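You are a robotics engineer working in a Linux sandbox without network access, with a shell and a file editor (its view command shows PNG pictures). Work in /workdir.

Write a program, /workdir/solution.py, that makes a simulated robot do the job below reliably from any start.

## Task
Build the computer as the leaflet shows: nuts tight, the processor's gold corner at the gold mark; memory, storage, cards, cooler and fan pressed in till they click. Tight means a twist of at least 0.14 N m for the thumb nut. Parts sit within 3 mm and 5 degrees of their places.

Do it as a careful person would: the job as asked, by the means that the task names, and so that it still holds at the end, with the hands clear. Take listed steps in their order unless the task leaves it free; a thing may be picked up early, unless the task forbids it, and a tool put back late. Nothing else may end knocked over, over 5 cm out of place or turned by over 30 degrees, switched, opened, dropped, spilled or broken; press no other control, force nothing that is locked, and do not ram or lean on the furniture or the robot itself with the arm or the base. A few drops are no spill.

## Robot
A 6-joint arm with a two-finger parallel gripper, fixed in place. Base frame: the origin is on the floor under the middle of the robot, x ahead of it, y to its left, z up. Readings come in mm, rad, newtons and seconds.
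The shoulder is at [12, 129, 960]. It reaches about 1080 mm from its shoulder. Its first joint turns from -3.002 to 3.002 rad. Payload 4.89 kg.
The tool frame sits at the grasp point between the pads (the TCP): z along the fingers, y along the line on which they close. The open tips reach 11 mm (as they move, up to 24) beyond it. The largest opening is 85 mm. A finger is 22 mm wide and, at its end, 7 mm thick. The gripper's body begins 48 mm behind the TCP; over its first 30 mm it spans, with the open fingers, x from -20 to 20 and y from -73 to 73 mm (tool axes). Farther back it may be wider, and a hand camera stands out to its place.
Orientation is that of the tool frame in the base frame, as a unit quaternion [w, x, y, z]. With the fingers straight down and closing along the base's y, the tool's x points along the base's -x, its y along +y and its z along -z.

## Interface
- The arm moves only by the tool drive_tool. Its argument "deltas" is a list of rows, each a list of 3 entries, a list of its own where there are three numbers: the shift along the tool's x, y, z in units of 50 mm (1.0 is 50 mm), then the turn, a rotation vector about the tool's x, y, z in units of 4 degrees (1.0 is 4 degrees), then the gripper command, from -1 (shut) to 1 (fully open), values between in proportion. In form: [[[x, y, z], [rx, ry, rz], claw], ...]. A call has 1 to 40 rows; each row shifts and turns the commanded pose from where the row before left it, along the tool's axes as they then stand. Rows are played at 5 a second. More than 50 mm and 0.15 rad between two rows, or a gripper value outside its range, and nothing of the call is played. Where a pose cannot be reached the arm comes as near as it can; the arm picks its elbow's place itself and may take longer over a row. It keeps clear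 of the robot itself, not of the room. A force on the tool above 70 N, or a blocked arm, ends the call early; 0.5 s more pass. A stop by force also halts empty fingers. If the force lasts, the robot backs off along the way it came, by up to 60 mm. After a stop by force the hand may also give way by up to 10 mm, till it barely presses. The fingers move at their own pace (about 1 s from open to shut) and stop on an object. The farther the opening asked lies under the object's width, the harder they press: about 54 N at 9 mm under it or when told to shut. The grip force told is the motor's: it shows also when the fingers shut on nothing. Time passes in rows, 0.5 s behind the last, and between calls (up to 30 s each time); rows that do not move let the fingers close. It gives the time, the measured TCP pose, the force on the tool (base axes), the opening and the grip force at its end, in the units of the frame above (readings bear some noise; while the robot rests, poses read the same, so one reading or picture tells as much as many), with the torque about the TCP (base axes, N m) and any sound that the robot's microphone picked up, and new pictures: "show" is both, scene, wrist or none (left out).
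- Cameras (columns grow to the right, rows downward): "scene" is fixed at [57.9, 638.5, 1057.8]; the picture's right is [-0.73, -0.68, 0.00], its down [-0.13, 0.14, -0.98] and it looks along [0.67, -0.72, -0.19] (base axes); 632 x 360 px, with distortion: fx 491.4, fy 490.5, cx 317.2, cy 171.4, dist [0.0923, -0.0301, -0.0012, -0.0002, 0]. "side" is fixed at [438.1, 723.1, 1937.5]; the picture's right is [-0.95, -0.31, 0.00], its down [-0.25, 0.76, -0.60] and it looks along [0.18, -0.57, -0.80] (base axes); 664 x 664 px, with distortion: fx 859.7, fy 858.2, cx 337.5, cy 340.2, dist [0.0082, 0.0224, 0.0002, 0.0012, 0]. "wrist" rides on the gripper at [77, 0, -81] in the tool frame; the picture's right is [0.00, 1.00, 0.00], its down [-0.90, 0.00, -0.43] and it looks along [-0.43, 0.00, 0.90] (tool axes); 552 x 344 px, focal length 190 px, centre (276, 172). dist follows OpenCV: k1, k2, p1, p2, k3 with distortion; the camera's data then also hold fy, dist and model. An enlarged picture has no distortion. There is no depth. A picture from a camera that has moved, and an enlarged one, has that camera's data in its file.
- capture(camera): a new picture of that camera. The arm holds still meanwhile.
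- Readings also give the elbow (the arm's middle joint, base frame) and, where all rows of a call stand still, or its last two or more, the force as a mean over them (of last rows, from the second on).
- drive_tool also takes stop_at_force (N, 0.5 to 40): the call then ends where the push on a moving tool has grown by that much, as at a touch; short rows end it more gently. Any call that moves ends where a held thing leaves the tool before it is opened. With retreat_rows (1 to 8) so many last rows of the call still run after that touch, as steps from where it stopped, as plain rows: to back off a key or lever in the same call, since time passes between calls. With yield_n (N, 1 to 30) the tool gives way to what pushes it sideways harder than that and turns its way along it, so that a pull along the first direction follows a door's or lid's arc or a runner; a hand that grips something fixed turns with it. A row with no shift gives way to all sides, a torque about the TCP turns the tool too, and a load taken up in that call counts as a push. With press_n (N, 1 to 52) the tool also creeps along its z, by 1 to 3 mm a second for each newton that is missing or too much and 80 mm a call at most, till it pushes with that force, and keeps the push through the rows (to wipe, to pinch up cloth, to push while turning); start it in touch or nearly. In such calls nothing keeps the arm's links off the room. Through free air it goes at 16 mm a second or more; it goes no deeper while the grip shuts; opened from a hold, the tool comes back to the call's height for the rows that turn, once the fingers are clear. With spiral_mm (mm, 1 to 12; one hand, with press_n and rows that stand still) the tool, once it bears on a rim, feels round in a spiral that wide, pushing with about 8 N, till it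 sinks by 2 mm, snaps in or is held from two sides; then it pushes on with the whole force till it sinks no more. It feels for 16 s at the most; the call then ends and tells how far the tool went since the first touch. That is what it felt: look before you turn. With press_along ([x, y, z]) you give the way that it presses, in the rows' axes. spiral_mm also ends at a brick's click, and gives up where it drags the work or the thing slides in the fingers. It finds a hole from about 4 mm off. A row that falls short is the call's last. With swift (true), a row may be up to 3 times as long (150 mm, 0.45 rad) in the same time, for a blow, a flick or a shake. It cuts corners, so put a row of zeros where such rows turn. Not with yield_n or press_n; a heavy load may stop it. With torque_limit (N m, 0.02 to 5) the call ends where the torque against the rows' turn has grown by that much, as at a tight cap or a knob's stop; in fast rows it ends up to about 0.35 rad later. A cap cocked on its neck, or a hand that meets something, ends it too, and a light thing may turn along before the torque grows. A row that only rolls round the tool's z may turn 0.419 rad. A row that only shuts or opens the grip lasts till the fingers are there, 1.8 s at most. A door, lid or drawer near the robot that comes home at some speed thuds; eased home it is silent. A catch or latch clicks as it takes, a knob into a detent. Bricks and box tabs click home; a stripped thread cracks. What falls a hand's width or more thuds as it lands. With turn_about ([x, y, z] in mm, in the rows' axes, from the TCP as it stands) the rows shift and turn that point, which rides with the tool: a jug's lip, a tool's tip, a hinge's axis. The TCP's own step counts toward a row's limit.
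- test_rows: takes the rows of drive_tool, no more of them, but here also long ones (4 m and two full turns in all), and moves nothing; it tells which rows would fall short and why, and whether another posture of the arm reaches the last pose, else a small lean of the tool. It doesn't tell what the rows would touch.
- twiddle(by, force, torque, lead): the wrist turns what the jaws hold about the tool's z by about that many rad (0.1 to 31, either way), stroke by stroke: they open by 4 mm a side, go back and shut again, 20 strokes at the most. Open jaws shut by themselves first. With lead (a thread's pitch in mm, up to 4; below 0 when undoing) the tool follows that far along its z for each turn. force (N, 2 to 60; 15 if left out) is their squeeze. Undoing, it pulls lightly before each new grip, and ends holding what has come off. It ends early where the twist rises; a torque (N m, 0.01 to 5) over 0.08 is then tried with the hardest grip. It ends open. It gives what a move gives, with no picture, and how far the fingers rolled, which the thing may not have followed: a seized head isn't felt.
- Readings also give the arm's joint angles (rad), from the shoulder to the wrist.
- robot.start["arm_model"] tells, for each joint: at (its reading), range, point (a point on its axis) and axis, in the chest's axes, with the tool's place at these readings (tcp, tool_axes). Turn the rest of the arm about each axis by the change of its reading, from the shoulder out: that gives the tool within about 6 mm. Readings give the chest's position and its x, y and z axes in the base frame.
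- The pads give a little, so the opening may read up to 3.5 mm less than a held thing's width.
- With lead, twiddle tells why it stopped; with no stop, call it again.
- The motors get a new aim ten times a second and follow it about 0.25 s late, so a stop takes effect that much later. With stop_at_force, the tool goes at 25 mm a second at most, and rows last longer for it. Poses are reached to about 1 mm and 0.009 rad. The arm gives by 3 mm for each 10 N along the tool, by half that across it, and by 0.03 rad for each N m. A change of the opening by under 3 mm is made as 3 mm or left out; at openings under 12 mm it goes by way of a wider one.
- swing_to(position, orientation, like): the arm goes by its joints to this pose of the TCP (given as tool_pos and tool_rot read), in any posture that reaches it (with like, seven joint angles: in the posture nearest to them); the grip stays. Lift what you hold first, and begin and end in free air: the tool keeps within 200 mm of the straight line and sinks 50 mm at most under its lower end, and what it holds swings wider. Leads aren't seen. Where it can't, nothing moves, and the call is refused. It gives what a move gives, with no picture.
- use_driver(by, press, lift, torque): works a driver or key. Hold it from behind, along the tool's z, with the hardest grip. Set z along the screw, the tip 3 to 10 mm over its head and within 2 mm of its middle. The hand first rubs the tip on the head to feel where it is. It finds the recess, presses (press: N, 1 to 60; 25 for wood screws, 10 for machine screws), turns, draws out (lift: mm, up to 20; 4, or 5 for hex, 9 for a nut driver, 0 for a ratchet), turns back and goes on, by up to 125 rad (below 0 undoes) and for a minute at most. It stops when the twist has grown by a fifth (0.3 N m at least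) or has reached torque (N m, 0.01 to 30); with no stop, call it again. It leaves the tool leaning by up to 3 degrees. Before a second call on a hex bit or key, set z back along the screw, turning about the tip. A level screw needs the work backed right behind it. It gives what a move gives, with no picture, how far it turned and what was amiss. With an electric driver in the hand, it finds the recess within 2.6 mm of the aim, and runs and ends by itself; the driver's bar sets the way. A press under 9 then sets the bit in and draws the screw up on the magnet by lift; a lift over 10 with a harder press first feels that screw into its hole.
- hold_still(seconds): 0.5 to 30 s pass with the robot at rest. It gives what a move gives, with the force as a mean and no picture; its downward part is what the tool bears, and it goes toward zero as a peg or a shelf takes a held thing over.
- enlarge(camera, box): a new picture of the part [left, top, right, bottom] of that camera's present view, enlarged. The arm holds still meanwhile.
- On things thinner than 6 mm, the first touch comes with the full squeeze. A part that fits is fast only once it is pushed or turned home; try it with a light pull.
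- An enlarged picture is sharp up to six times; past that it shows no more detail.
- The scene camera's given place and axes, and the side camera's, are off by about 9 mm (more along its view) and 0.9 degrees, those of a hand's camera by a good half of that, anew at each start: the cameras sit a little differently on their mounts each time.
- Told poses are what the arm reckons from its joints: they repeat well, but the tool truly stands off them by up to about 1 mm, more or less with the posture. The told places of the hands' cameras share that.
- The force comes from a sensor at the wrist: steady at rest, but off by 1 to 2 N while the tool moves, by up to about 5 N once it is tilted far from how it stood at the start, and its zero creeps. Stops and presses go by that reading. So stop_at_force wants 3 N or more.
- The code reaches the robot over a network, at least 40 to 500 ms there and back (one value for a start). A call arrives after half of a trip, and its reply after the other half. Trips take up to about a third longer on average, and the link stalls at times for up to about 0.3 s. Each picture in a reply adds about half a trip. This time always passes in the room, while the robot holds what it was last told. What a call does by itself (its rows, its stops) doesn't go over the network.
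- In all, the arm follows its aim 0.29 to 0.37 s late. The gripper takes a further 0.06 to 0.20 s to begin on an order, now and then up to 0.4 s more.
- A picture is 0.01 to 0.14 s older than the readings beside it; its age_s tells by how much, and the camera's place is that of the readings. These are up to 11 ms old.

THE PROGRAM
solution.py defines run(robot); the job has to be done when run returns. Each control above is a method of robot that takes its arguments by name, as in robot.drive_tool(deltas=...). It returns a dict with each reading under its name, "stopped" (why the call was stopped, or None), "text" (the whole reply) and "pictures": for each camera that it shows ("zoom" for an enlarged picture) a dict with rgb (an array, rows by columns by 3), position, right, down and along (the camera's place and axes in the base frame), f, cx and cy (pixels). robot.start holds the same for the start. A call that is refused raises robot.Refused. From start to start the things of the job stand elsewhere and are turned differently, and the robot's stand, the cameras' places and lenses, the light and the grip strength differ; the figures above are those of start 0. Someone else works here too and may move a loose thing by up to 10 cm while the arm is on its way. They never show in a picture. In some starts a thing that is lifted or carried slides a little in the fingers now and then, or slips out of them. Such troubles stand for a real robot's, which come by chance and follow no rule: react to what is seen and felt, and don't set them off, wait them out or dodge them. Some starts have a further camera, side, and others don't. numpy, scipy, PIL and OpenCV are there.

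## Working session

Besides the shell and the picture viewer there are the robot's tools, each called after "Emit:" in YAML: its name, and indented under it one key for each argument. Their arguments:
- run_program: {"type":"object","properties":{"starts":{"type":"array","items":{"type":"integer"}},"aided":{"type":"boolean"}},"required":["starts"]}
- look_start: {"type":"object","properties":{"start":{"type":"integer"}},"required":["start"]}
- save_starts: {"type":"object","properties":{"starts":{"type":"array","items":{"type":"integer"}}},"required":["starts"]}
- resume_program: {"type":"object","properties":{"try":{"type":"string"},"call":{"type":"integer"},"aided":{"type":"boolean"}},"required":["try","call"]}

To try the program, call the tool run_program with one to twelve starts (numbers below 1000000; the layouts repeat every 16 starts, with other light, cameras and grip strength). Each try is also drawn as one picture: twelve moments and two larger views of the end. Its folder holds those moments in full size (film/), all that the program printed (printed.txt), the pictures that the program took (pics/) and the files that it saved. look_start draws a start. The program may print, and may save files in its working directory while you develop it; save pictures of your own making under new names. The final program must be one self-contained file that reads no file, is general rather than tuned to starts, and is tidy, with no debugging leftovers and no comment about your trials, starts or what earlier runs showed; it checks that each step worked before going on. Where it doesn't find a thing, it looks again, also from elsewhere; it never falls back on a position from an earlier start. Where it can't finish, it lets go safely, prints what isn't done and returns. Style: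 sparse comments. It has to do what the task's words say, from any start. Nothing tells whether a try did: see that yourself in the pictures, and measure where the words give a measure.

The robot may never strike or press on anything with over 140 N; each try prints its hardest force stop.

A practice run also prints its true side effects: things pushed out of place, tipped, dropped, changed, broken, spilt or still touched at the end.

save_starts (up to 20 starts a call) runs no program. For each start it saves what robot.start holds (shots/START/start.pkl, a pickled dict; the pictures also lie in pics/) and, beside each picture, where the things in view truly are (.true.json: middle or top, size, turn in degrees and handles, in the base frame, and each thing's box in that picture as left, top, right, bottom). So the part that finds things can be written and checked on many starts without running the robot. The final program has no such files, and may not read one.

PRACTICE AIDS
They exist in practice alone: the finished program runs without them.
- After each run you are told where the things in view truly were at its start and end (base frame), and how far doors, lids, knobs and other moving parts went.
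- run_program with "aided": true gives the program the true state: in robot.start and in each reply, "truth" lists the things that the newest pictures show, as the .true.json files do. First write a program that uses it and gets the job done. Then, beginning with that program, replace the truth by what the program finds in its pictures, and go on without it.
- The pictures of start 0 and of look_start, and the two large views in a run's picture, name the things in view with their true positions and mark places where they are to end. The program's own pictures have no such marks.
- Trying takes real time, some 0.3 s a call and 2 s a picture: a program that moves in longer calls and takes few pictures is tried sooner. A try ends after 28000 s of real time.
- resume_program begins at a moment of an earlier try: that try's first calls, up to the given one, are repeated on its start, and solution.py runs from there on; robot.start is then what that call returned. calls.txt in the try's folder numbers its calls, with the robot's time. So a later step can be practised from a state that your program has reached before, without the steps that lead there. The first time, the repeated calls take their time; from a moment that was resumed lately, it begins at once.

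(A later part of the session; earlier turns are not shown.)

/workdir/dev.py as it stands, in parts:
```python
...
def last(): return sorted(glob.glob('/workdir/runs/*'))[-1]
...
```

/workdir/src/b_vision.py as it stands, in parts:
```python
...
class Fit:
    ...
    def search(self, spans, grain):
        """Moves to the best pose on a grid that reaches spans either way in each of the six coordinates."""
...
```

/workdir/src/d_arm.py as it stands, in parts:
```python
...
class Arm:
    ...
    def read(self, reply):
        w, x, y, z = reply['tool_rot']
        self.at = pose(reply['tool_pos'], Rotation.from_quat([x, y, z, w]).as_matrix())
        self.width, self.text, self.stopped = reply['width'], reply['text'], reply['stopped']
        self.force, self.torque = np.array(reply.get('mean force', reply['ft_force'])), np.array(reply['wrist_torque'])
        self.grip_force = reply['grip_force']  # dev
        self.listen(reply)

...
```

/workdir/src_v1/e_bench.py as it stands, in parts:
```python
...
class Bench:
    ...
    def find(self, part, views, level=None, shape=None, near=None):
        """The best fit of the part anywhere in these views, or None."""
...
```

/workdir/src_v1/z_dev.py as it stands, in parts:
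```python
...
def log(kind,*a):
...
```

```bash
cd /workdir; cat src/g_hands.py src/h_job.py src/z_dev.py
```

```text
# ---------------------------------------------------------------- moving, looking, taking

class Handler:
    """Moves the hand about the bench, and takes and carries parts."""

    def __init__(self, robot):
        self.arm, self.bench = Arm(robot), Bench()
        self.held, self.grasp, self.hold, self.taken = None, None, None, None

    def body(self, T):
        boxes = robot_boxes(T, self.arm.opening if self.held is None else self.grasp.width)
        return boxes if self.held is None else np.concatenate([boxes, self.held.shape.boxes(T @ self.hold)])

    def lowest(self, T):
        boxes = self.body(T)
        return (boxes[:, 0, 2] - np.abs(boxes[:, 1:4, 2] * boxes[:, 4]).sum(1)).min()

    def route(self, goal):
        """Up, across above all loose things, and down to the goal."""
        start, obstacles = self.arm.aim, self.bench.obstacles(self.held)
        best, most = None, -np.inf
        if gap(start, goal)[0] < 45 and gap(start, goal)[1] < 0.1 and goal[2, 3] > start[2, 3]:
            return between(start, goal)
        for height, pull in ((125, 0), (165, 0), (165, 70), (220, 40), (220, 140), (300, 220)):
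            tops = [lifted(T, max(0, self.bench.desk + height - self.lowest(T))) for T in (start, goal)]
            ends = [None if T is None else lifted(T, 0, pull) for T in tops]
            if any(T is None for T in ends):
                continue
            cruise = sweep(*ends)
            path = polyline(start, tops[0], ends[0]) + cruise + polyline(ends[1], tops[1], goal)
            if all(posture(T) is not None for T in path):
                room = [clearance(self.body(T), obstacles) for T in [start] + path]
                allowed = [min(20, room[0] + gap(T, start)[0] / 12, room[-1] + gap(T, goal)[0] / 12) - 3 for T in path]
                worst = min(np.subtract(room[1:], allowed).min(), min(map(self.lowest, cruise)) - self.bench.desk - 105)
                if worst > most:
                    best, most = path, worst
                if worst >= 0:
                    break
        say('route', height, pull, round(most, 1))  # dev
        if most < -8:
            raise Failed('found no free way')
        return best

    def travel(self, goal):
        self.arm.glide(self.route(goal))

    def find_tray(self):
        bench, arm = self.bench, self.arm
        for way in np.radians((-10, -45, 25, -80, 60)):
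            self.travel(turn(Z, way) @ shift(480, 0, 1150) @ hand(0, 25 * DEG))
            overview = arm.look()
            fit = bench.find(bench.tray, [arm.look(2, (u, 135)) for u in (150, 276, 402)])
            if fit is not None and fit.quality() > 0.5:
                bench.tray.T = fit.T
                return overview
        raise Failed('found no tray')

    def calibrate(self):
        """Views of the tray from several sides give the camera's true place on the hand."""
        bench, arm = self.bench, self.arm
        middle, views = apply(bench.tray.T, (50, -10, 0)), []
        for spin, lean in ((140, 20), (70, 20), (0, 0), (-90, 20)):
            rotation = turn(Z, bearing(middle)) @ turn(Y, -lean * DEG) @ hand(spin * DEG)
            self.travel(lifted(shift(*middle) @ rotation @ shift(z=-190), 0))
            views.append(arm.look(1.3))
        return views

    def scan(self):
        """Pictures of the whole desk."""
        tray, views = self.bench.tray.T, []
        stations = [lifted(shift(*apply(tray, (x, -150, 320))) @ hand(yaw_of(tray) + 90 * DEG, 3 * DEG), 0)
                    for x in (-350, -100, 150, 400)]
        if gap(self.arm.aim, stations[-1])[0] < gap(self.arm.aim, stations[0])[0]:
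            stations.reverse()
        for station in stations:
            self.travel(station)
            views += [self.arm.look(2.1, (276, v)) for v in (82, 180)]
        return views

    def survey(self):
        bench, arm = self.bench, self.arm
        overview = self.find_tray()
        bench.find_leaflet([overview])
        close, views = self.calibrate(), self.scan()
        white = np.median([view.rgb[::4, ::4] for view in views], axis=(0, 1, 2))
        arm.white[:] = white / white.mean()
        fit = calibrate(Fit(bench.tray.shape, bench.tray.T, close + views, (20, 20, 5, 0.002, 0.002, 0.05)), arm.mount)
        say('tray', as_six(fit.T), 'support', fit.support, 'mount', as_six(arm.mount))  # dev
        if fit.support < 0.6:
            raise Failed('could not measure the tray')
        bench.tray.T = fit.T
        bench.find_leaflet([overview] + views)
        bench.find_rack(views)
        bench.find_loose(views)

    def look_at(self, part, T, margin=10.0):
        return self.arm.look_at(part.shape.corners(T), margin)

    def confirm(self, part, views, span):
        """Refits a part about where it is thought to be; False if it isn't there."""
        level = inv(pose(rotation=part.T[:3, :3]))
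        turning = 0.05 if part.fold else 1e-6
        lean = 0.02 if part.name in RACK_PLACES else 1e-6
        fit = Fit(part.shape, part.T, views, (span, span, 1, lean, 1e-6, turning), self.bench.others(part), level)
        fit.search((span, span, 0, 0, 0, turning if part.fold else 0), span / 5).refine()
        say('confirm', part.name, as_six(inv(part.T @ level) @ fit.T @ level), 'sup %.2f q %.2f' % (fit.support, fit.quality()), fit.seen)  # dev
        there = fit.quality() > 0.5 or (fit.support > 0.7 and fit.seen > 0.15 * len(part.shape.points))
        if there:
            part.T = fit.T
        return there

    def review(self, views):
        """Checks the loose parts that these views show, and looks for those that are gone."""
        for part in self.bench.loose():
            if part.T is not None and part is not self.held:
                shown = max(len(view.outline(part.shape, part.T, self.bench.others(part))[0]) for view in views)
                if shown > 0.3 * len(part.shape.points) and not self.confirm(part, views, 4):
                    part.T = None
        self.bench.find_loose(views)

    def look_around(self, point):
        """Looks again at all that lies near the point, and over the whole desk if something is missing."""
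        above = shift(*point[:2], self.bench.desk) @ hand(bearing(point), -10 * DEG) @ shift(z=-250)
        self.travel(lifted(above, 0))
        self.review([self.arm.look_at(np.array([(*point[:2], self.bench.desk)]), 170)])
        if any(part.T is None for part in self.bench.loose()):
            self.review(self.scan())

    def approach(self, part, stance):
        """Comes up to the grip with a look from afar and one from near by; False if the part has gone."""
        arm = self.arm
        part.T, arm.opening = stance.T, stance.opening
        self.travel(lifted(stance.tool() @ shift(z=-95), 0))
        for back, span in ((30, 5), (0, 2)):
            if not self.confirm(part, [self.look_at(part, part.T)], span):
                return False
            stance.T = part.T
            if part.kind == 'processor' and not back:
                return self.touch_down(part, stance)
            if not arm.line(stance.tool() @ shift(z=-back), step=5, rest=1, stop_at_force=5):
                return False
        return True

    def touch_down(self, part, stance):
        """Rests the fingertips on the processor's board, either side of its lid."""
        arm = self.arm
        arm.line(stance.tool() @ shift(z=-6), step=5)
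        touched = not arm.line(raised(stance.tool(), -4), step=2, rest=1, stop_at_force=3)
        above = arm.at[2, 3] - stance.tool()[2, 3]
        say('touch_down', touched, above)  # dev
        if not touched or abs(above + 1.3) > 2:
            return False
        part.T = stance.T = raised(part.T, above + 1.3)
        return True

    def take(self, part, stance):
        """Grips the part and lifts it a little; False if that didn't work."""
        arm, grip = self.arm, stance.grip
        if self.approach(part, stance):
            arm.grip(0)
            if abs(arm.width - grip.width + 1) < 4 + 25 * np.linalg.norm(stance.askew):
                hold = inv(arm.at) @ stance.tool() @ inv(grip.T)
                hold[1, 3] = inv(grip.T)[1, 3]
                self.held, self.grasp, self.hold, self.taken = part, grip, hold, hold
                arm.settled, arm.least_width = 0, max(1, 0.6 * grip.width - 1.5)
                arm.move(raised(arm.aim, 20), step=10)
                return True
            arm.grip(stance.opening)
        arm.move(lifted(arm.aim @ shift(z=-40), 0))
        self.look_around(part.T[:3, 3])
        return False

    def refit_held(self, views):
        """Measures how the part sits in the jaws: as it was taken, unless it has clearly slid."""
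        part, frame = self.held, inv(self.taken) @ self.grasp.pads
        others = [(shape, inv(views[-1].tool) @ T) for shape, T in self.bench.others(part)]
        views = [view.from_tool() for view in views]
        fit = Fit(part.shape, self.taken, views, (0.5, 0.7, 0.4, 0.01, 0.008, 0.01), others, frame).refine()
        slid = Fit(part.shape, self.taken, views, (5, 0.7, 5, 0.01, 0.1, 0.01), others, frame)
        slid.T = fit.T
        slid.search((8, 0, 10, 0, 0.2, 0), 1.3).refine((1.5, 1, 0.5, 0.3))
        gain = slid.evidence(fit) - fit.evidence(slid)
        say('held', part.name, *[(as_six(inv(f.start @ frame) @ f.T @ frame) * (1, 1, 1, 1e3, 1e3, 1e3)).round(1) for f in (fit, slid)], 'sup %.2f %.2f gain %.2f' % (fit.support, slid.support, gain), fit.seen, 'SLID' * int(gain > 0.25))  # dev
        self.hold = slid.T if gain > 0.25 else fit.T
        part.T = self.arm.at @ self.hold
        log('truth', self)  # dev

    def refit_base(self, base, views, goal):
        """The base's pose as these views show it around the goal."""
        frame = shift(*apply(inv(base.T), goal[:3, 3]))
        fit = Fit(base.shape, base.T, views, (1, 1, 0.7, 0.002, 0.002, 0.004), self.bench.others(base), frame)
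        if base is not self.bench.tray:
            fit.search((1.5, 1.5, 0, 0, 0, 0), 0.75)
        fit.refine()
        say('base', base.name, (as_six(inv(base.T @ frame) @ fit.T @ frame) * (1, 1, 1, 1e3, 1e3, 1e3)).round(1), 'sup %.2f' % fit.support, fit.seen)  # dev
        return fit.T

    def line_up(self, seat, goal):
        """Brings the held part just above its guides, and returns the goal as seen from there."""
        arm, part, base = self.arm, self.held, self.bench.parts[seat.base]
        relative, views = inv(base.T) @ goal, []
        self.travel(lifted(raised(goal, seat.depth + 25) @ inv(self.hold), 0))
        for _ in range(2):
            if views:
                arm.line(raised(goal, seat.depth + 6) @ inv(self.hold), step=5, rest=1, stop_at_force=5)
            views.append(arm.look_at(np.r_[part.shape.corners(goal), part.shape.corners(arm.at @ self.hold)], 22))
            self.refit_held(views)
            goal = self.refit_base(base, views[-1:], goal) @ relative
        arm.move(raised(goal, seat.depth + 3) @ inv(self.hold))
        return goal

    def let_go(self, gape=6.0):
        arm, part = self.arm, self.held
        part.T = arm.at @ self.hold
        self.held, arm.settled, arm.least_width = None, 0, 0
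        arm.grip(self.grasp.width + gape)

    def set_down(self, goal):
        """Stands the held part on the desk."""
        arm = self.arm
        self.travel(lifted(raised(goal, 25) @ inv(self.hold), 0))
        self.refit_held([self.look_at(self.held, arm.at @ self.hold)])
        arm.move(raised(goal, 10) @ inv(self.hold))
        arm.line(raised(goal, -5) @ inv(self.hold), step=3, rest=1, stop_at_force=4)
        part = self.held
        self.let_go(10)
        part.T = flat(*part.T[:2, 3], goal[2, 3], yaw_of(part.T @ inv(goal))) @ pose(rotation=goal[:3, :3])
        arm.move(arm.aim @ shift(z=-40))


# ---------------------------------------------------------------- the job

CLICK_FORCE = 52.0
NUT_TORQUE, NUT_RUN, NUT_TRAVEL, TURNING_HEIGHT = 0.21, 39.0, 65.0, 4.5


class Builder(Handler):
    """Puts the parts in their seats."""

    def goal(self, seat):
        return self.bench.parts[seat.base].T @ seat.T

    def height(self, goal):
        """How far the held part is above its goal."""
        say('   off', as_six(pose(-goal[:3, 3]) @ self.arm.at @ self.hold @ pose(rotation=goal[:3, :3].T)) * (1, 1, 1, 1e3, 1e3, 1e3))  # dev
        return (self.arm.at @ self.hold)[2, 3] - goal[2, 3]

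    def fetch(self, part, goal, rise, choices):
        """Takes the part, by way of a stop on the desk if need be; returns which of its like poses to aim for."""
        bench = self.bench
        for _ in range(6):
            if part.T is None:
                self.review(self.scan())
            if part.T is None:
                raise Failed('it was not found')
            start, end, direct = Planner(part, choices, bench.obstacles(part)).plan(goal, rise, bench.free_places(part))
            if self.take(part, start):
                checkpoint(self, 'taken ' + part.name)  # dev
                if direct:
                    return end.T
                self.set_down(end.T)
        raise Failed('it could not be gripped')

    def insert(self, seat, goal):
        """Lowers the held part into its guides, feeling for them if it meets their rim, and presses it home."""
        arm = self.arm
        for _ in range(3):
            goal = self.line_up(seat, goal)
            idle, clicks = arm.force[2], arm.clicks
            arm.line(raised(goal, -4) @ inv(self.hold), step=4, rest=1, stop_at_force=5)
            checkpoint(self, 'touched ' + seat.name)  # dev
            if self.height(goal) > seat.inside or (seat.depth < 3 and arm.clicks == clicks):
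                arm.push(idle + (CLICK_FORCE if seat.clicks else 10), 8, spiral_mm=3)
            if seat.clicks and self.height(goal) < seat.inside:
                for _ in range(3):
                    if arm.clicks == clicks:
                        arm.push(idle + CLICK_FORCE, 4)
            arm.ease(idle)
            say('RESULT', seat.name, 'clicks', arm.clicks - clicks, 'height %.1f' % self.height(goal))  # dev
            if arm.clicks > clicks if seat.clicks else self.height(goal) < seat.inside:
                return goal
            if seat.clicks and self.height(goal) < 1.5:  # dev
                return goal  # dev
            arm.move(raised(arm.aim, seat.depth + 6 - self.height(goal)), step=8)
        raise Failed('it would not go in')

    def back_off(self):
        self.let_go()
        self.arm.move(self.arm.aim @ shift(z=-40))

    def inspect(self, seat, part, goal):
        """Measures the part against its base; True if it is in place."""
        base, level = self.bench.parts[seat.base], inv(pose(rotation=goal[:3, :3]))
        view = self.look_at(part, goal, 22)
        part.T = goal
        where = self.refit_base(base, [view], goal)
        fit = Fit(part.shape, goal, [view], (1, 1, 3, 0.03, 0.03, 0.02), self.bench.others(part), level)
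        fit.search((1, 1, 5, 0, 0, 0), 1).refine()
        say('INSPECT', part.name, (as_six(inv(where @ seat.T) @ fit.T @ inv(goal) @ base.T @ seat.T) * (1, 1, 1, 1e3, 1e3, 1e3)).round(1), 'sup %.2f q %.2f' % (fit.support, fit.quality()), fit.seen)  # dev
        if part.name == 'mainboard':
            part.T = flat(*fit.T[:3, 3], yaw_of(fit.T))
        return True

    def stroke(self, part, goal):
        """The grip that can turn the nut farthest about its stud, and the yaws where that turn begins and ends."""
        obstacles, best = self.bench.obstacles(part), (0.5, None, 0, 0)
        yaws = bearing(goal[:3, 3]) + np.arange(3.2, -3.3, -0.2)
        for grip in sorted(GRIPS['nut'], key=lambda grip: grip.cost):
            first, last_roll = None, 0
            for yaw in yaws:
                tool = raised(flat(*goal[:3, 3], yaw), TURNING_HEIGHT) @ grip.T
                if strain(tool, grip.opening(), 20, obstacles) > 4:
                    first = None
                    continue
                roll = posture(tool)[0][5]
                first, last_roll = yaw if first is None or abs(roll - last_roll) > 1 else first, roll
                if first - yaw > best[0]:
                    best = first - yaw, grip, first, yaw
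            if best[0] > 2.5:
                break
        say('STROKE', best[0], best[1] and best[1].label, best[2:])  # dev
        if best[1] is None:
            raise Failed('there is no room to turn it')
        return best[1:]

    def twist(self, axis, idle):
        """The torque with which a nut on that axis resists being tightened."""
        arm = self.arm
        return (arm.torque - idle[1] + cross(arm.at[:3, 3] - axis[:3, 3], arm.force - idle[0]) / 1000)[2]

    def screw_down(self, goal, first, last):
        """Starts the held nut on its thread, runs it down in long strokes and tightens it in short ones."""
        arm, grip = self.arm, self.grasp
        axis = shift(*(arm.at @ self.hold)[:2, 3], goal[2, 3] + TURNING_HEIGHT)
        pressed = inv(axis) @ raised(arm.aim, -1)
        arm.play([axis @ turn(Z, -a) @ pressed for a in np.arange(0, min(1.5, first - last), 0.12)], torque_limit=0.2)
        self.let_go(grip.gape)
        yaws = np.linspace(first, last, 1 + int(np.ceil((first - last) / (0.13 if grip.tilt else 0.4))))
        path = [axis @ turn(Z, yaw) @ grip.T for yaw in yaws]
        turned, snug, twist = 0.0, False, 0.0
        while turned < NUT_TRAVEL and twist < NUT_TORQUE:
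            near = np.argmin(np.abs(wrap(yaws - yaw_of(arm.aim @ inv(grip.T)))))
            arm.opening = grip.opening()
            arm.glide([arm.aim] + polyline(arm.aim, path[near]) + path[:near][::-1])
            idle = arm.force, arm.torque
            arm.opening = 0.0 if snug else grip.width - 3
            if not snug:
                arm.play([arm.aim] + polyline(arm.aim, path[0]) + path[1:], torque_limit=0.25)
                turned += first - last
                snug = self.twist(axis, idle) > 0.09 or turned > NUT_RUN
                say('twist', round(self.twist(axis, idle), 2), round(turned, 1))  # dev
                continue
            twists = [0.0]
            for yaw in np.arange(first - 0.12, max(last, first - 2), -0.12):
                arm.play([arm.aim, axis @ turn(Z, yaw) @ grip.T])
                twists.append(self.twist(axis, idle))
                twist, turned = max(twists), turned + 0.12
                snug = twist > 0.08
                if twist >= NUT_TORQUE or (len(twists) > 2 and not snug):
                    break
            say('twists', np.round(twists, 2))  # dev
        say('NUT turned', turned, twist)  # dev
        arm.grip(grip.opening())
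        arm.move(arm.aim @ shift(z=-40))
        return twist >= NUT_TORQUE

    def install(self, seat):
        arm, part = self.arm, self.bench.parts[seat.name]
        goal, choices = self.goal(seat), GRIPS[part.kind]
        if part.kind == 'nut':
            grip, first, last = self.stroke(part, goal)
            self.fetch(part, goal, seat.depth + 12, [grip])
            goal = flat(*goal[:3, 3], first)
        else:
            goal = self.fetch(part, goal, seat.depth + 12, choices)
        goal = self.insert(seat, goal)
        if part.kind == 'nut':
            self.screw_down(goal, first, last)
        else:
            self.back_off()
        part.fixed = self.inspect(seat, part, goal)
        checkpoint(self, 'done ' + part.name)  # dev


import pickle, time, base64, zlib
_TRUTH=[]; _L=open('log.txt','w'); _N=[0]; _T0=time.time(); _CALLS=[0]
np.set_printoptions(precision=2,suppress=True,linewidth=200)
def say(*a):
    print(*a,file=_L); _L.flush()
def log(kind,*a):
    if kind=='play':
        arm,part,opt=a; e=arm.at[:3,3]-part[-1][:3,3]; r=part[-1][:3,:3]@as_six(inv(part[-1])@arm.at)[3:]
        extra=[l for l in arm.text.split('\n') if l.split(':')[0] not in('time','tool_pos','tool_rot','ft_force','mean force','wrist_torque','width','grip_force','joint angles','elbow','chest position','chest axes','stops so far',"joints allow a turn about the tool's z of")]
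        opt={k:v for k,v in opt.items() if k!='press_along'}
        say('  #%d %s n%d at %s e %s %s F %s M %s w %.1f g %.0f %s %s'%(_CALLS[0],arm.text.split('\n')[0][6:],len(part)-1,arm.at[:3,3].round(1),e.round(1),(r*1000).round().astype(int),arm.force.round(1),arm.torque,arm.width,arm.grip_force,opt or '',' | '.join(extra).replace("the force on the tool changed by as much as was asked; the commanded pose now lies on the row's line, as far along as the tool got",'touch')))
    elif kind=='look':
        arm,v=a; v.n=_CALLS[0]
        if _TRUTH: pickle.dump(_TRUTH[0],open('t%03d.pkl'%v.n,'wb'))
        ok,buf=cv2.imencode('.png',v.rgb)
        pickle.dump(dict(png=buf,f=v.f,centre=v.centre,told=v.told,tool=v.tool,width=v.width,mount=v.mount.copy(),white=v.white.copy()),open('v%03d.pkl'%v.n,'wb'))
        say('  view',v.n,'f %.0f'%v.f)
    elif kind=='truth':
        b=a[0]; part=b.held
        if not _TRUTH: return
        c=part.shape.corners(np.eye(4)); mid=(c.min(0)+c.max(0))/2; est=apply(part.T,mid)
        things=_TRUTH[0]; things=things['things'] if isinstance(things,dict) else things
        things=[t for t in things if 'middle' in t and part.kind.split()[0] in t['name']]
        if things:
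            t=min(things,key=lambda t:np.linalg.norm(t['middle']-est)); R=b.arm.at[:3,:3]
            say('TRUE',part.name,'vs taken',((t['middle']-apply(b.arm.at@b.taken,mid))@R).round(1),'vs hold',((t['middle']-est)@R).round(1))
    else: say(kind,*a)
class Counting:
    def __init__(self,robot): self._r=robot
    def __getattr__(self,k):
        v=getattr(self._r,k)
        if k in('start','Refused'): return v
        def call(**kw):
            _CALLS[0]+=1
            r=v(**kw)
            if r.get('truth'): _TRUTH[:]=[r['truth']]
            return r
        return call
def checkpoint(b,name):
    a=b.arm
    d=dict(calls=_CALLS[0],arm={k:getattr(a,k) for k in('aim','mount','white','opening','settled','least_width')},parts={n:(p.T,p.fixed) for n,p in b.bench.parts.items()},leaflet=b.bench.scenery[0][1] if b.bench.scenery else None,
           held=b.held and b.held.name,taken=b.taken,hold=b.hold,grasp=b.grasp and b.grasp.__dict__)
    pickle.dump(d,open('cp%03d.pkl'%_CALLS[0],'wb')); say('== checkpoint',_CALLS[0],name,'cpu %.0f'%time.process_time())
def restore(b,blob):
    d=pickle.loads(zlib.decompress(base64.b64decode(blob))); _CALLS[0]=d['calls']
    for k,v in d['arm'].items(): setattr(b.arm,k,v)
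    for n,(T,f) in d['parts'].items(): b.bench.parts[n].T,b.bench.parts[n].fixed=T,f
    if d['leaflet'] is not None: b.bench.scenery=[(leaflet_shape(),d['leaflet'])]
    if d['held']:
        b.held,b.hold,b.taken=b.bench.parts[d['held']],d['hold'],d.get('taken',d['hold']); b.grasp=Grip.__new__(Grip); b.grasp.__dict__.update(d['grasp'])
```

```bash
cd /workdir; cat dev.py exp/common.py exp/all.py mk.sh tr.py edit.py util.py exp/plan_test.py; ls exp runs cal
```

```text
import pickle, glob, sys, os, time, json
from PIL import Image, ImageDraw
from util import sheet
def log(*a): pass
def say(*a): pass
for f in sorted(glob.glob('/workdir/src/[a-y]_*.py')): exec(compile(open(f).read(),f,'exec'))
np.set_printoptions(precision=2,suppress=True,linewidth=160)
def loadmos(f,mount):
    p=pickle.load(open(f,'rb')); return View(p,pose(p['p'],p['R']),85,mount,np.ones(3))
def draw(view,items,k=1,others=(),crop=None):
    im=cv2.resize(view.rgb,None,fx=k,fy=k,interpolation=cv2.INTER_CUBIC); allp=[]
    for i,(s,T) in enumerate(items):
        pts,_=view.outline(s,T,list(others)+[it for j,it in enumerate(items) if j!=i])
        uv=(view.project(apply(T,pts))+0.5)*k-0.5; allp.append(uv)
        for u in uv: cv2.circle(im,tuple(np.round(u*16).astype(int)),12,[(255,0,255),(0,255,255),(255,255,0)][i%3],-1,cv2.LINE_AA,4)
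    if crop is not None and len(np.vstack(allp)):
        a=np.vstack(allp); lo=np.maximum(a.min(0)-crop,0).astype(int); hi=(a.max(0)+crop).astype(int); im=im[lo[1]:hi[1],lo[0]:hi[0]]
    return im
def rectify(view,T,x0,x1,y0,y1,s,step=10):
    xs=x0+(np.arange(int((x1-x0)*s))+.5)/s; ys=y1-(np.arange(int((y1-y0)*s))+.5)/s
    Xg,Yg=np.meshgrid(xs,ys); uv=view.project(apply(T,np.stack([Xg,Yg,0*Xg],-1))).astype(np.float32)
    im=Image.fromarray(cv2.remap(view.rgb,uv,None,cv2.INTER_CUBIC)); d=ImageDraw.Draw(im)
    for x in range(int(np.ceil(x0/step))*step,int(x1)+1,step):
        d.text(((x-x0)*s-6,2),str(x),fill='red')
        for y in range(int(np.ceil(y0/step))*step,int(y1)+1,step): d.rectangle([(x-x0)*s-1,(y1-y)*s-1,(x-x0)*s,(y1-y)*s],fill='red')
    for y in range(int(np.ceil(y0/step))*step,int(y1)+1,step): d.text((2,(y1-y)*s-5),str(y),fill='red')
    return np.array(im)
def tri(obs):
    A=np.zeros((3,3));b=np.zeros(3)
    for v,uv in obs:
        c=v.camera; d=unit(c[:3,:3]@np.r_[(np.array(uv)-v.centre)/v.f,1]); M=np.eye(3)-np.outer(d,d); A+=M; b+=M@c[:3,3]
    return np.linalg.solve(A,b)
def fitdims(build,P,fits,fixed=(),widths=(1.5,1,.6,.4,.25,.2),prior=3.0):
    """build(P)->Shape; fits: list of Fit (each own pose). Optimises dims and poses."""
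    P=dict(P); P0=dict(P); keys=[k for k in P if k not in fixed]
    for w in widths:
      for it in range(2):
        s=build(P); D=[]
        for k in keys:
            for e in (1e-4,-1e-4):
                s2=build({**P,k:P[k]+e})
                if len(s2.points)==len(s.points): break
            D.append(((s2.points-s.points)/e,(s2.bulge-s.bulge)/e))
        n=len(keys); N=n+6*len(fits); H=np.zeros((N,N)); g=np.zeros(N)
        for j,f in enumerate(fits):
            f.shape=s
            for v in f.views:
                eye=apply(inv(f.T),v.camera[:3,3]); side=np.cross(s.tangents,unit(s.points-eye)); side/=np.maximum(np.linalg.norm(side,axis=1),1e-6)[:,None]
                allp=s.points+s.bulge[:,None]*side
                pts,tan=v.outline(s,f.T,f.others)
                if not len(pts): continue
                from scipy.spatial import cKDTree
                idx=cKDTree(np.c_[allp,s.tangents]).query(np.c_[pts,tan])[1]
                uv,nr,sc,off,st=v.edges_near(f.T,pts,tan,3*w+.5)
                miss=off*sc[:,None]; wt=st/(st+6)*np.exp(-.5*(miss/np.maximum(w,.7*sc)[:,None])**2); b=wt.argmax(1); r=np.arange(len(pts)); miss=miss[r,b]; wt=wt[r,b]/.25
                tc=inv(v.camera)@f.T; loc=apply(tc,pts); own=np.c_[nr,-(nr*loc[:,:2]).sum(1)/loc[:,2]]@tc[:3,:3]
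                J=np.zeros((len(pts),N))
                for i,(dp,db) in enumerate(D): J[:,i]=((dp[idx]+db[idx,None]*side[idx])*own).sum(1)
                J[:,n+6*j:n+6*j+6]=np.c_[own,np.cross(pts,own)]
                H+=J.T@(J*wt[:,None]); g+=J.T@(miss*wt)
            sl=slice(n+6*j,n+6*j+6); H[sl,sl]+=np.diag(f.slack**-2); g[sl]-=as_six(inv(f.start)@f.T)/f.slack**2
        H[:n,:n]+=np.eye(n)/prior**2; g[:n]-=np.array([P[k]-P0[k] for k in keys])/prior**2
        d=np.linalg.solve(H,g)
        for i,k in enumerate(keys): P[k]+=d[i]
        for j,f in enumerate(fits): f.T=f.T@nudge(d[n+6*j:n+6*j+6])
    sg=np.sqrt(np.diag(np.linalg.inv(H)))
    print(' '.join('%s=%.2f%s'%(k,P[k],'?' if sg[i]>.3 else '') for i,k in enumerate(keys)))
    for f in fits: f.shape=build(P)
    return P
def B(P,n): return [P[n+k] for k in('x0','x1','y0','y1')]
def mk(**kw):
    P={}
    for n,v in kw.items():
        if np.isscalar(v): P[n]=float(v)
        else:
            for k,x in zip(('x0','x1','y0','y1','z1','z0'),v): P[n+k]=float(x)
    return P
def last(): return sorted(glob.glob('/workdir/runs/*'))[-1]
def loadview(run,n,mount=None,white=None):
    d=pickle.load(open('%s/v%03d.pkl'%(run,n),'rb')); T=d['told']
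    v=View(dict(rgb=cv2.imdecode(d['png'],1),f=d['f'],cx=d['centre'][0]+.5,cy=d['centre'][1]+.5,position=T[:3,3],right=T[:3,0],down=T[:3,1],along=T[:3,2]),d['tool'],d['width'],d['mount'] if mount is None else mount,d.get('white',np.ones(3)) if white is None else white); v.n=n
    return v
def truth(s):
    return json.load(open('/workdir/shots/%d/pics/000_side.true.json'%(s%16)))['things']
import traceback
def begin(robot):
    b=Builder(Counting(robot))
    if STATE: restore(b,STATE)
    return b,b.arm,b.bench.parts,{s.name:s for s in make_seats()}
def attempt(b,seat):
    arm=b.arm; say('START',seat.name)
    for k in range(2):
        try:
            try:
                b.install(seat); return True
            except Lost as e:
                say('LOST',seat.name); checkpoint(b,'lost'); part=b.held; b.let_go(); p=part.T[:3,3].copy(); part.T=None
                arm.look(); arm.move(lifted(arm.aim,30)); b.look_around(p)
        except Exception as e:
            say('FAILED',seat.name,repr(e)); checkpoint(b,'failed')
            if not isinstance(e,Failed): say(traceback.format_exc())
            try:
                if b.held:
                    arm.least_width=0; arm.line(raised(arm.aim,-40),step=4,stop_at_force=4); b.back_off()
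                else: arm.line(lifted(arm.aim,40))
            except Exception: say(traceback.format_exc())
            b.bench.parts[seat.name].fixed=True
            return False
def run(robot):
    b,arm,P,S=begin(robot)
    b.survey(); checkpoint(b,'surveyed')
    far=max(range(1,5),key=lambda k:np.linalg.norm((b.goal(S['nut %d'%k])[:3,3]-SHOULDER)[:2]))
    for s in make_seats():
        if s.name.startswith('nut') and s.name!='nut %d'%far: continue
        if not attempt(b,s) and s.name=='mainboard': break
#!/bin/bash
# mk.sh exp.py [checkpoint.pkl] : dev build = src + dev layer + experiment (overrides run); STATE holds the checkpoint
cat src/[a-z]_*.py > solution.py
if [ -n "$2" ]; then python3 -c "import zlib,base64;print('STATE=%r'%base64.b64encode(zlib.compress(open('$2','rb').read())))" >> solution.py; else echo "STATE=None" >> solution.py; fi
cat exp/common.py $1 >> solution.py; python3 -m py_compile solution.py
import pickle,glob,sys,re
def seg(run,name):
    L=open(run+'/log.txt').read().split('\n'); out=[];on=False
    for l in L:
        if l.startswith('START'): on=l[6:]==name
        if on: out.append(l)
    return out
def show(run,name,thing=None,W=170,skip=True):
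    last=None
    for l in seg(run,name):
        if l.startswith('  view'):
            n=int(l.split()[1])
            if thing:
                t=[x for x in pickle.load(open(run+'/t%03d.pkl'%n,'rb')) if x['name']==thing]
                print(' view',n,' '.join('%s y%d t%d z%s'%([int(c) for c in x['centre']],x['yaw'],x['tilt'],[int(c) for c in x['foot_top_z']]) for x in t))
            else: print(' view',n)
            continue
        if 'cand' in l or l.startswith('route') or 'checkpoint' in l or l.startswith('base'): continue
        l=re.sub(' +',' ',l).replace('np.float64','').replace('array','').replace('[ ','[').replace('stop_at_force','saf').replace("'press_n': ",'P').replace("'spiral_mm': ",'S').replace('the tool went since the first touch','went')
        l=re.sub(r'(\.\d\d)\d+',r'\1',l); l=re.sub(r' M \[[^]]*\]','',l)
        print(l[:W])
if __name__=='__main__':
    a=sys.argv; run=glob.glob('runs/%s_start%s'%(a[1],a[2]))[0]
    show(run,a[3],a[4] if len(a)>4 and a[4] else None,int(a[5]) if len(a)>5 else 170)
def sub(f,*pairs):
    f='/workdir/src/'+f; s=open(f).read()
    for a,b in zip(pairs[::2],pairs[1::2]):
        assert a in s,(f,a); s=s.replace(a,b)
    open(f,'w').write(s)
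def cut(f,start,end,new):
    f='/workdir/src/'+f; s=open(f).read(); a=s.index(start); b=s.index(end,a) if end else len(s); open(f,'w').write(s[:a]+new+s[b:])
import numpy as np, pickle, cv2, json
from PIL import Image, ImageDraw
def ray(p,u,v):
    if 'dist' in p:
        K=np.array([[p['f'],0,p['cx']],[0,p.get('fy',p['f']),p['cy']],[0,0,1]])
        x,y=cv2.undistortPoints(np.array([[[u,v]]],float),K,np.array(p['dist'],float)).ravel()
    else: x,y=(u-p['cx'])/p['f'],(v-p['cy'])/p['f']
    return x*np.array(p['right'])+y*np.array(p['down'])+np.array(p['along'])
def bp(p,u,v,z):
    d=ray(p,u,v); o=np.array(p['position']); return o+d*(z-o[2])/d[2]
def proj(p,P):
    P=np.asarray(P,float)-np.array(p['position'])
    x,y,z=P@np.array(p['right']),P@np.array(p['down']),P@np.array(p['along'])
    x,y=x/z,y/z
    if 'dist' in p:
        k1,k2,p1,p2,k3=p['dist']; r2=x*x+y*y; s=1+k1*r2+k2*r2*r2
        x,y=x*s+2*p1*x*y+p2*(r2+2*x*x),y*s+p1*(r2+2*y*y)+2*p2*x*y
    return np.stack([x*p['f']+p['cx'],y*p.get('fy',p['f'])+p['cy']],-1)
def ortho(p,x0,x1,y0,y1,z,s):
    xs=np.arange(x1,x0,-1/s); ys=np.arange(y1,y0,-1/s)
    X,Y=np.meshgrid(xs,ys,indexing='ij')
    uv=proj(p,np.stack([X,Y,np.full_like(X,z)],-1)).astype(np.float32)
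    return cv2.remap(p['rgb'],uv[...,0],uv[...,1],cv2.INTER_CUBIC)
def grid(im,x1,y1,s,step=50):
    im=Image.fromarray(im); d=ImageDraw.Draw(im)
    for x in range(int(x1//step*step),int(x1-im.size[1]/s),-step):
        d.line([0,(x1-x)*s,12,(x1-x)*s],fill='yellow'); d.text((14,(x1-x)*s-5),str(x),fill='yellow')
        for y in range(int(y1//step*step),int(y1-im.size[0]/s),-step):
            d.ellipse([(y1-y)*s-1,(x1-x)*s-1,(y1-y)*s+1,(x1-x)*s+1],fill='cyan')
    for y in range(int(y1//step*step),int(y1-im.size[0]/s),-step):
        d.line([(y1-y)*s,0,(y1-y)*s,12],fill='yellow'); d.text(((y1-y)*s-10,14),str(y),fill='yellow')
    return im
def sheet(files,out='/tmp/s.png',cols=2,w=None,rot=False):
    ims=[Image.open(f).convert('RGB') if isinstance(f,str) else (Image.fromarray(f) if isinstance(f,np.ndarray) else f) for f in files]
    if rot: ims=[i.rotate(180) for i in ims]
    w=w or ims[0].size[0]
    ims=[i.resize((w,int(i.size[1]*w/i.size[0])),Image.LANCZOS) for i in ims]
    h=max(i.size[1] for i in ims)
    W=Image.new('RGB',(w*cols,h*((len(ims)+cols-1)//cols)))
    for k,i in enumerate(ims): W.paste(i,((k%cols)*w,(k//cols)*h))
    W.save(out)
from dev import *
import dev
def planall(cp,off=(0,0)):
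    d=pickle.load(open(cp,'rb'))
    b=Builder.__new__(Builder); b.bench=Bench(); S=shift(*off)
    for n,(T,f) in d['parts'].items(): b.bench.parts[n].T=None if T is None else S@T
    b.bench.scenery=[(leaflet_shape(),S@d['leaflet'])]
    for s in make_seats():
        p=b.bench.parts[s.name]; goal=b.goal(s)
        if s.name.split()[0] not in('spacer','nut','mainboard'):
            try: Planner(p,GRIPS[p.kind],b.bench.obstacles(p)).plan(goal,s.depth+12,b.bench.free_places(p))
            except Failed as e: print(e)
        p.T=goal
cal:
b0.pkl
b1.pkl
b12.pkl
b14.pkl
b2.pkl
b3.pkl
b4.pkl
b5.pkl
b6.pkl
b7.pkl
b8.pkl
b9.pkl
cal10.pkl
cool10.pkl
rack10.pkl
s0.pkl
s1.pkl
s12.pkl
s14.pkl
s2.pkl
s3.pkl
s4.pkl
s5.pkl
s6.pkl
s7.pkl
s8.pkl
s9.pkl
tray10.pkl

exp:
all.py
common.py
e1.py
e10.py
e2.py
e3.py
e4.py
e5.py
e6.py
e7.py
e8.py
e9.py
inhand.py
plan_test.py
t1.py
t3.py

runs:
002_start0
003_start0
004_start10
005_start10
006_start10
007_start0
007_start1
007_start12
007_start14
007_start2
007_start3
007_start4
007_start5
007_start6
007_start7
007_start8
007_start9
008_start10
008_start12
008_start2
009_start10
010_start10
011_start10
012_start10
013_start10
014_start10
015_start10
016_start10
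017_start10
018_start10
019_start10
020_start16
020_start17
020_start18
020_start19
020_start20
020_start21
020_start22
020_start24
020_start25
020_start28
020_start29
020_start30
021_start18
```

View /workdir/start0/pics/000_side.png

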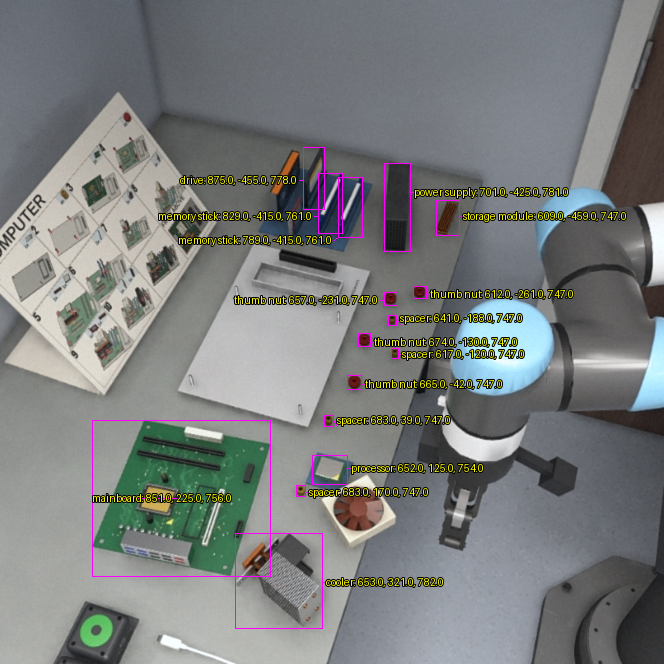

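```bash
cd /workdir; cat exp/inhand.py; ls runs/021_start18 | head -30; ls runs/020_start16 | head -20; grep -h "heard" -r runs/020_start*/log.txt | sed 's/.*heard/heard/' | cut -c1-80 | sort | uniq -c | sort -rn | head -20
```

```text
from dev import *
import re
P=make_parts(); NM={'nut':'thumb nut'}
def inhand(tag,kinds):
  for run in sorted(glob.glob('runs/%s_start*'%tag)):
    L=open(run+'/log.txt').read().split('\n'); cp=None; n=None; out=[]; first=False
    for l in L:
        m=re.match(r'== checkpoint (\d+) taken',l)
        if m: cp=pickle.load(open('%s/cp%03d.pkl'%(run,int(m[1])),'rb')); first=True
        if l.startswith('  view'): n=int(l.split()[1])
        if l.startswith('held') and first:
            first=False; part=P[cp['held']]
            if part.kind not in kinds: continue
            tool=pickle.load(open('%s/v%03d.pkl'%(run,n),'rb'))['tool']; T=tool@cp['taken']
            c=part.shape.corners(np.eye(4)); mid=(c.min(0)+c.max(0))/2; est=apply(T,mid)
            th=[t for t in pickle.load(open('%s/t%03d.pkl'%(run,n),'rb')) if t['name']==NM.get(part.kind,part.kind)]
            if not th: continue
            t=min(th,key=lambda t:np.linalg.norm(t['centre']-est)); d=(t['centre']-est)@T[:3,:3]
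            out.append('%s %d,%d,%d t%d'%(part.kind[:3],*np.round(d),t['tilt']))
    print(run[-2:],' | '.join(out))
calls.txt
film
film.png
log.txt
pics
printed.txt
scene0.pkl
scene1.pkl
solution.py
calls.txt
cp025.pkl
cp032.pkl
cp038.pkl
cp041.pkl
cp048.pkl
cp054.pkl
cp057.pkl
cp064.pkl
cp070.pkl
cp073.pkl
cp080.pkl
cp086.pkl
cp089.pkl
cp096.pkl
cp102.pkl
cp105.pkl
cp119.pkl
cp125.pkl
cp147.pkl
     29 heard: snap
     26 heard: snap | stopped in row 8: it sank and bears again, or is held from two sid
      4 heard: pop
      2 heard: thud | stopped in row 7: the held thing left the tool; the commanded pose
      2 heard: thud | stopped in row 11: the held thing left the tool; the commanded pos
      1 heard: thud, thud | stopped in row 19: the held thing left the tool; the command
      1 heard: thud | stopped in row 8: the held thing left the tool; the commanded pose
      1 heard: thud
```

```bash
cd /workdir; python3 - <<'E'
import glob,re,collections
W=collections.defaultdict(list)
for run in sorted(glob.glob('runs/020_start*')):
    L=open(run+'/log.txt').read().split('\n'); last=None
    for i,l in enumerate(L):
        m=re.search(r' w ([\d.-]+) g ',l)
        if m: last=(float(m[1]),l)
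        m=re.match(r'== checkpoint \d+ taken (.*) cpu',l)
        if m: W[m[1].rstrip(' 1234')].append(last[0])
        if l.startswith('LOST'): print(run[-2:],l,'w',last[0],re.search(r'at \[[^]]*\]',last[1])[0],last[1][last[1].find('heard'):][:60] if 'heard' in last[1] else last[1][-70:])
for k,v in W.items(): print(k,sorted(v)[:3],sorted(v)[-3:])
E
```

```text
21 LOST processor w 0.0 at [668.2   0.1 896.7] heard: thud | stopped in row 7: the held thing left the tool
21 LOST fan w 18.5 at [752.6 -39.2 951.4] heard: thud, thud | stopped in row 19: the held thing left t
22 LOST spacer 4 w 0.0 at [940.1 104.1 903.7] heard: thud | stopped in row 11: the held thing left the too
24 LOST processor w 0.0 at [ 757.1 -134.7  830.4] e held thing left the tool; the commanded pose is now the measured one
25 LOST memory stick 1 w 0.0 at [ 788.  -513.5  810.3] s are from after the stop); the commanded pose is now the measured one
28 LOST mainboard w 0.0 at [ 671.4 -318.9  795.8] e held thing left the tool; the commanded pose is now the measured one
28 LOST memory stick 2 w 0.0 at [ 298.3 -677.7  911.1] e held thing left the tool; the commanded pose is now the measured one
29 LOST spacer 2 w 0.0 at [ 776.6 -205.1  832.5] heard: thud | stopped in row 11: the held thing left the too
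29 LOST memory stick 1 w 0.0 at [ 863.2 -382.8  909.7] heard: thud | stopped in row 7: the held thing left the tool
30 LOST fan w 13.3 at [792.3 118.6 973.1] heard: thud | stopped in row 8: the held thing left the tool
30 LOST network card w 0.0 at [ 873.3 -349.6  828.5] e held thing left the tool; the commanded pose is now the measured one
spacer [12.2, 12.2, 12.3] [12.9, 12.9, 12.9]
mainboard [23.9, 23.9, 23.9] [24.1, 24.1, 24.1]
nut [20.4, 20.4, 20.4] [20.8, 20.8, 20.8]
storage module [22.0, 22.0, 22.0] [80.0, 80.0, 80.1]
processor [36.7, 36.7, 36.7] [36.9, 36.9, 37.2]
memory stick [5.9, 5.9, 5.9] [6.1, 6.1, 6.1]
cooler [39.9, 39.9, 40.0] [40.1, 40.1, 40.5]
network card [4.7, 4.8, 4.8] [4.8, 4.9, 6.4]
graphics card [15.6, 15.6, 15.6] [16.0, 18.8, 23.9]
drive [6.6, 6.7, 6.7] [6.8, 7.3, 13.1]
power supply [40.2, 40.3, 40.3] [40.4, 40.5, 40.5]
fan [79.9, 79.9, 80.0] [80.0, 80.0, 81.6]
```

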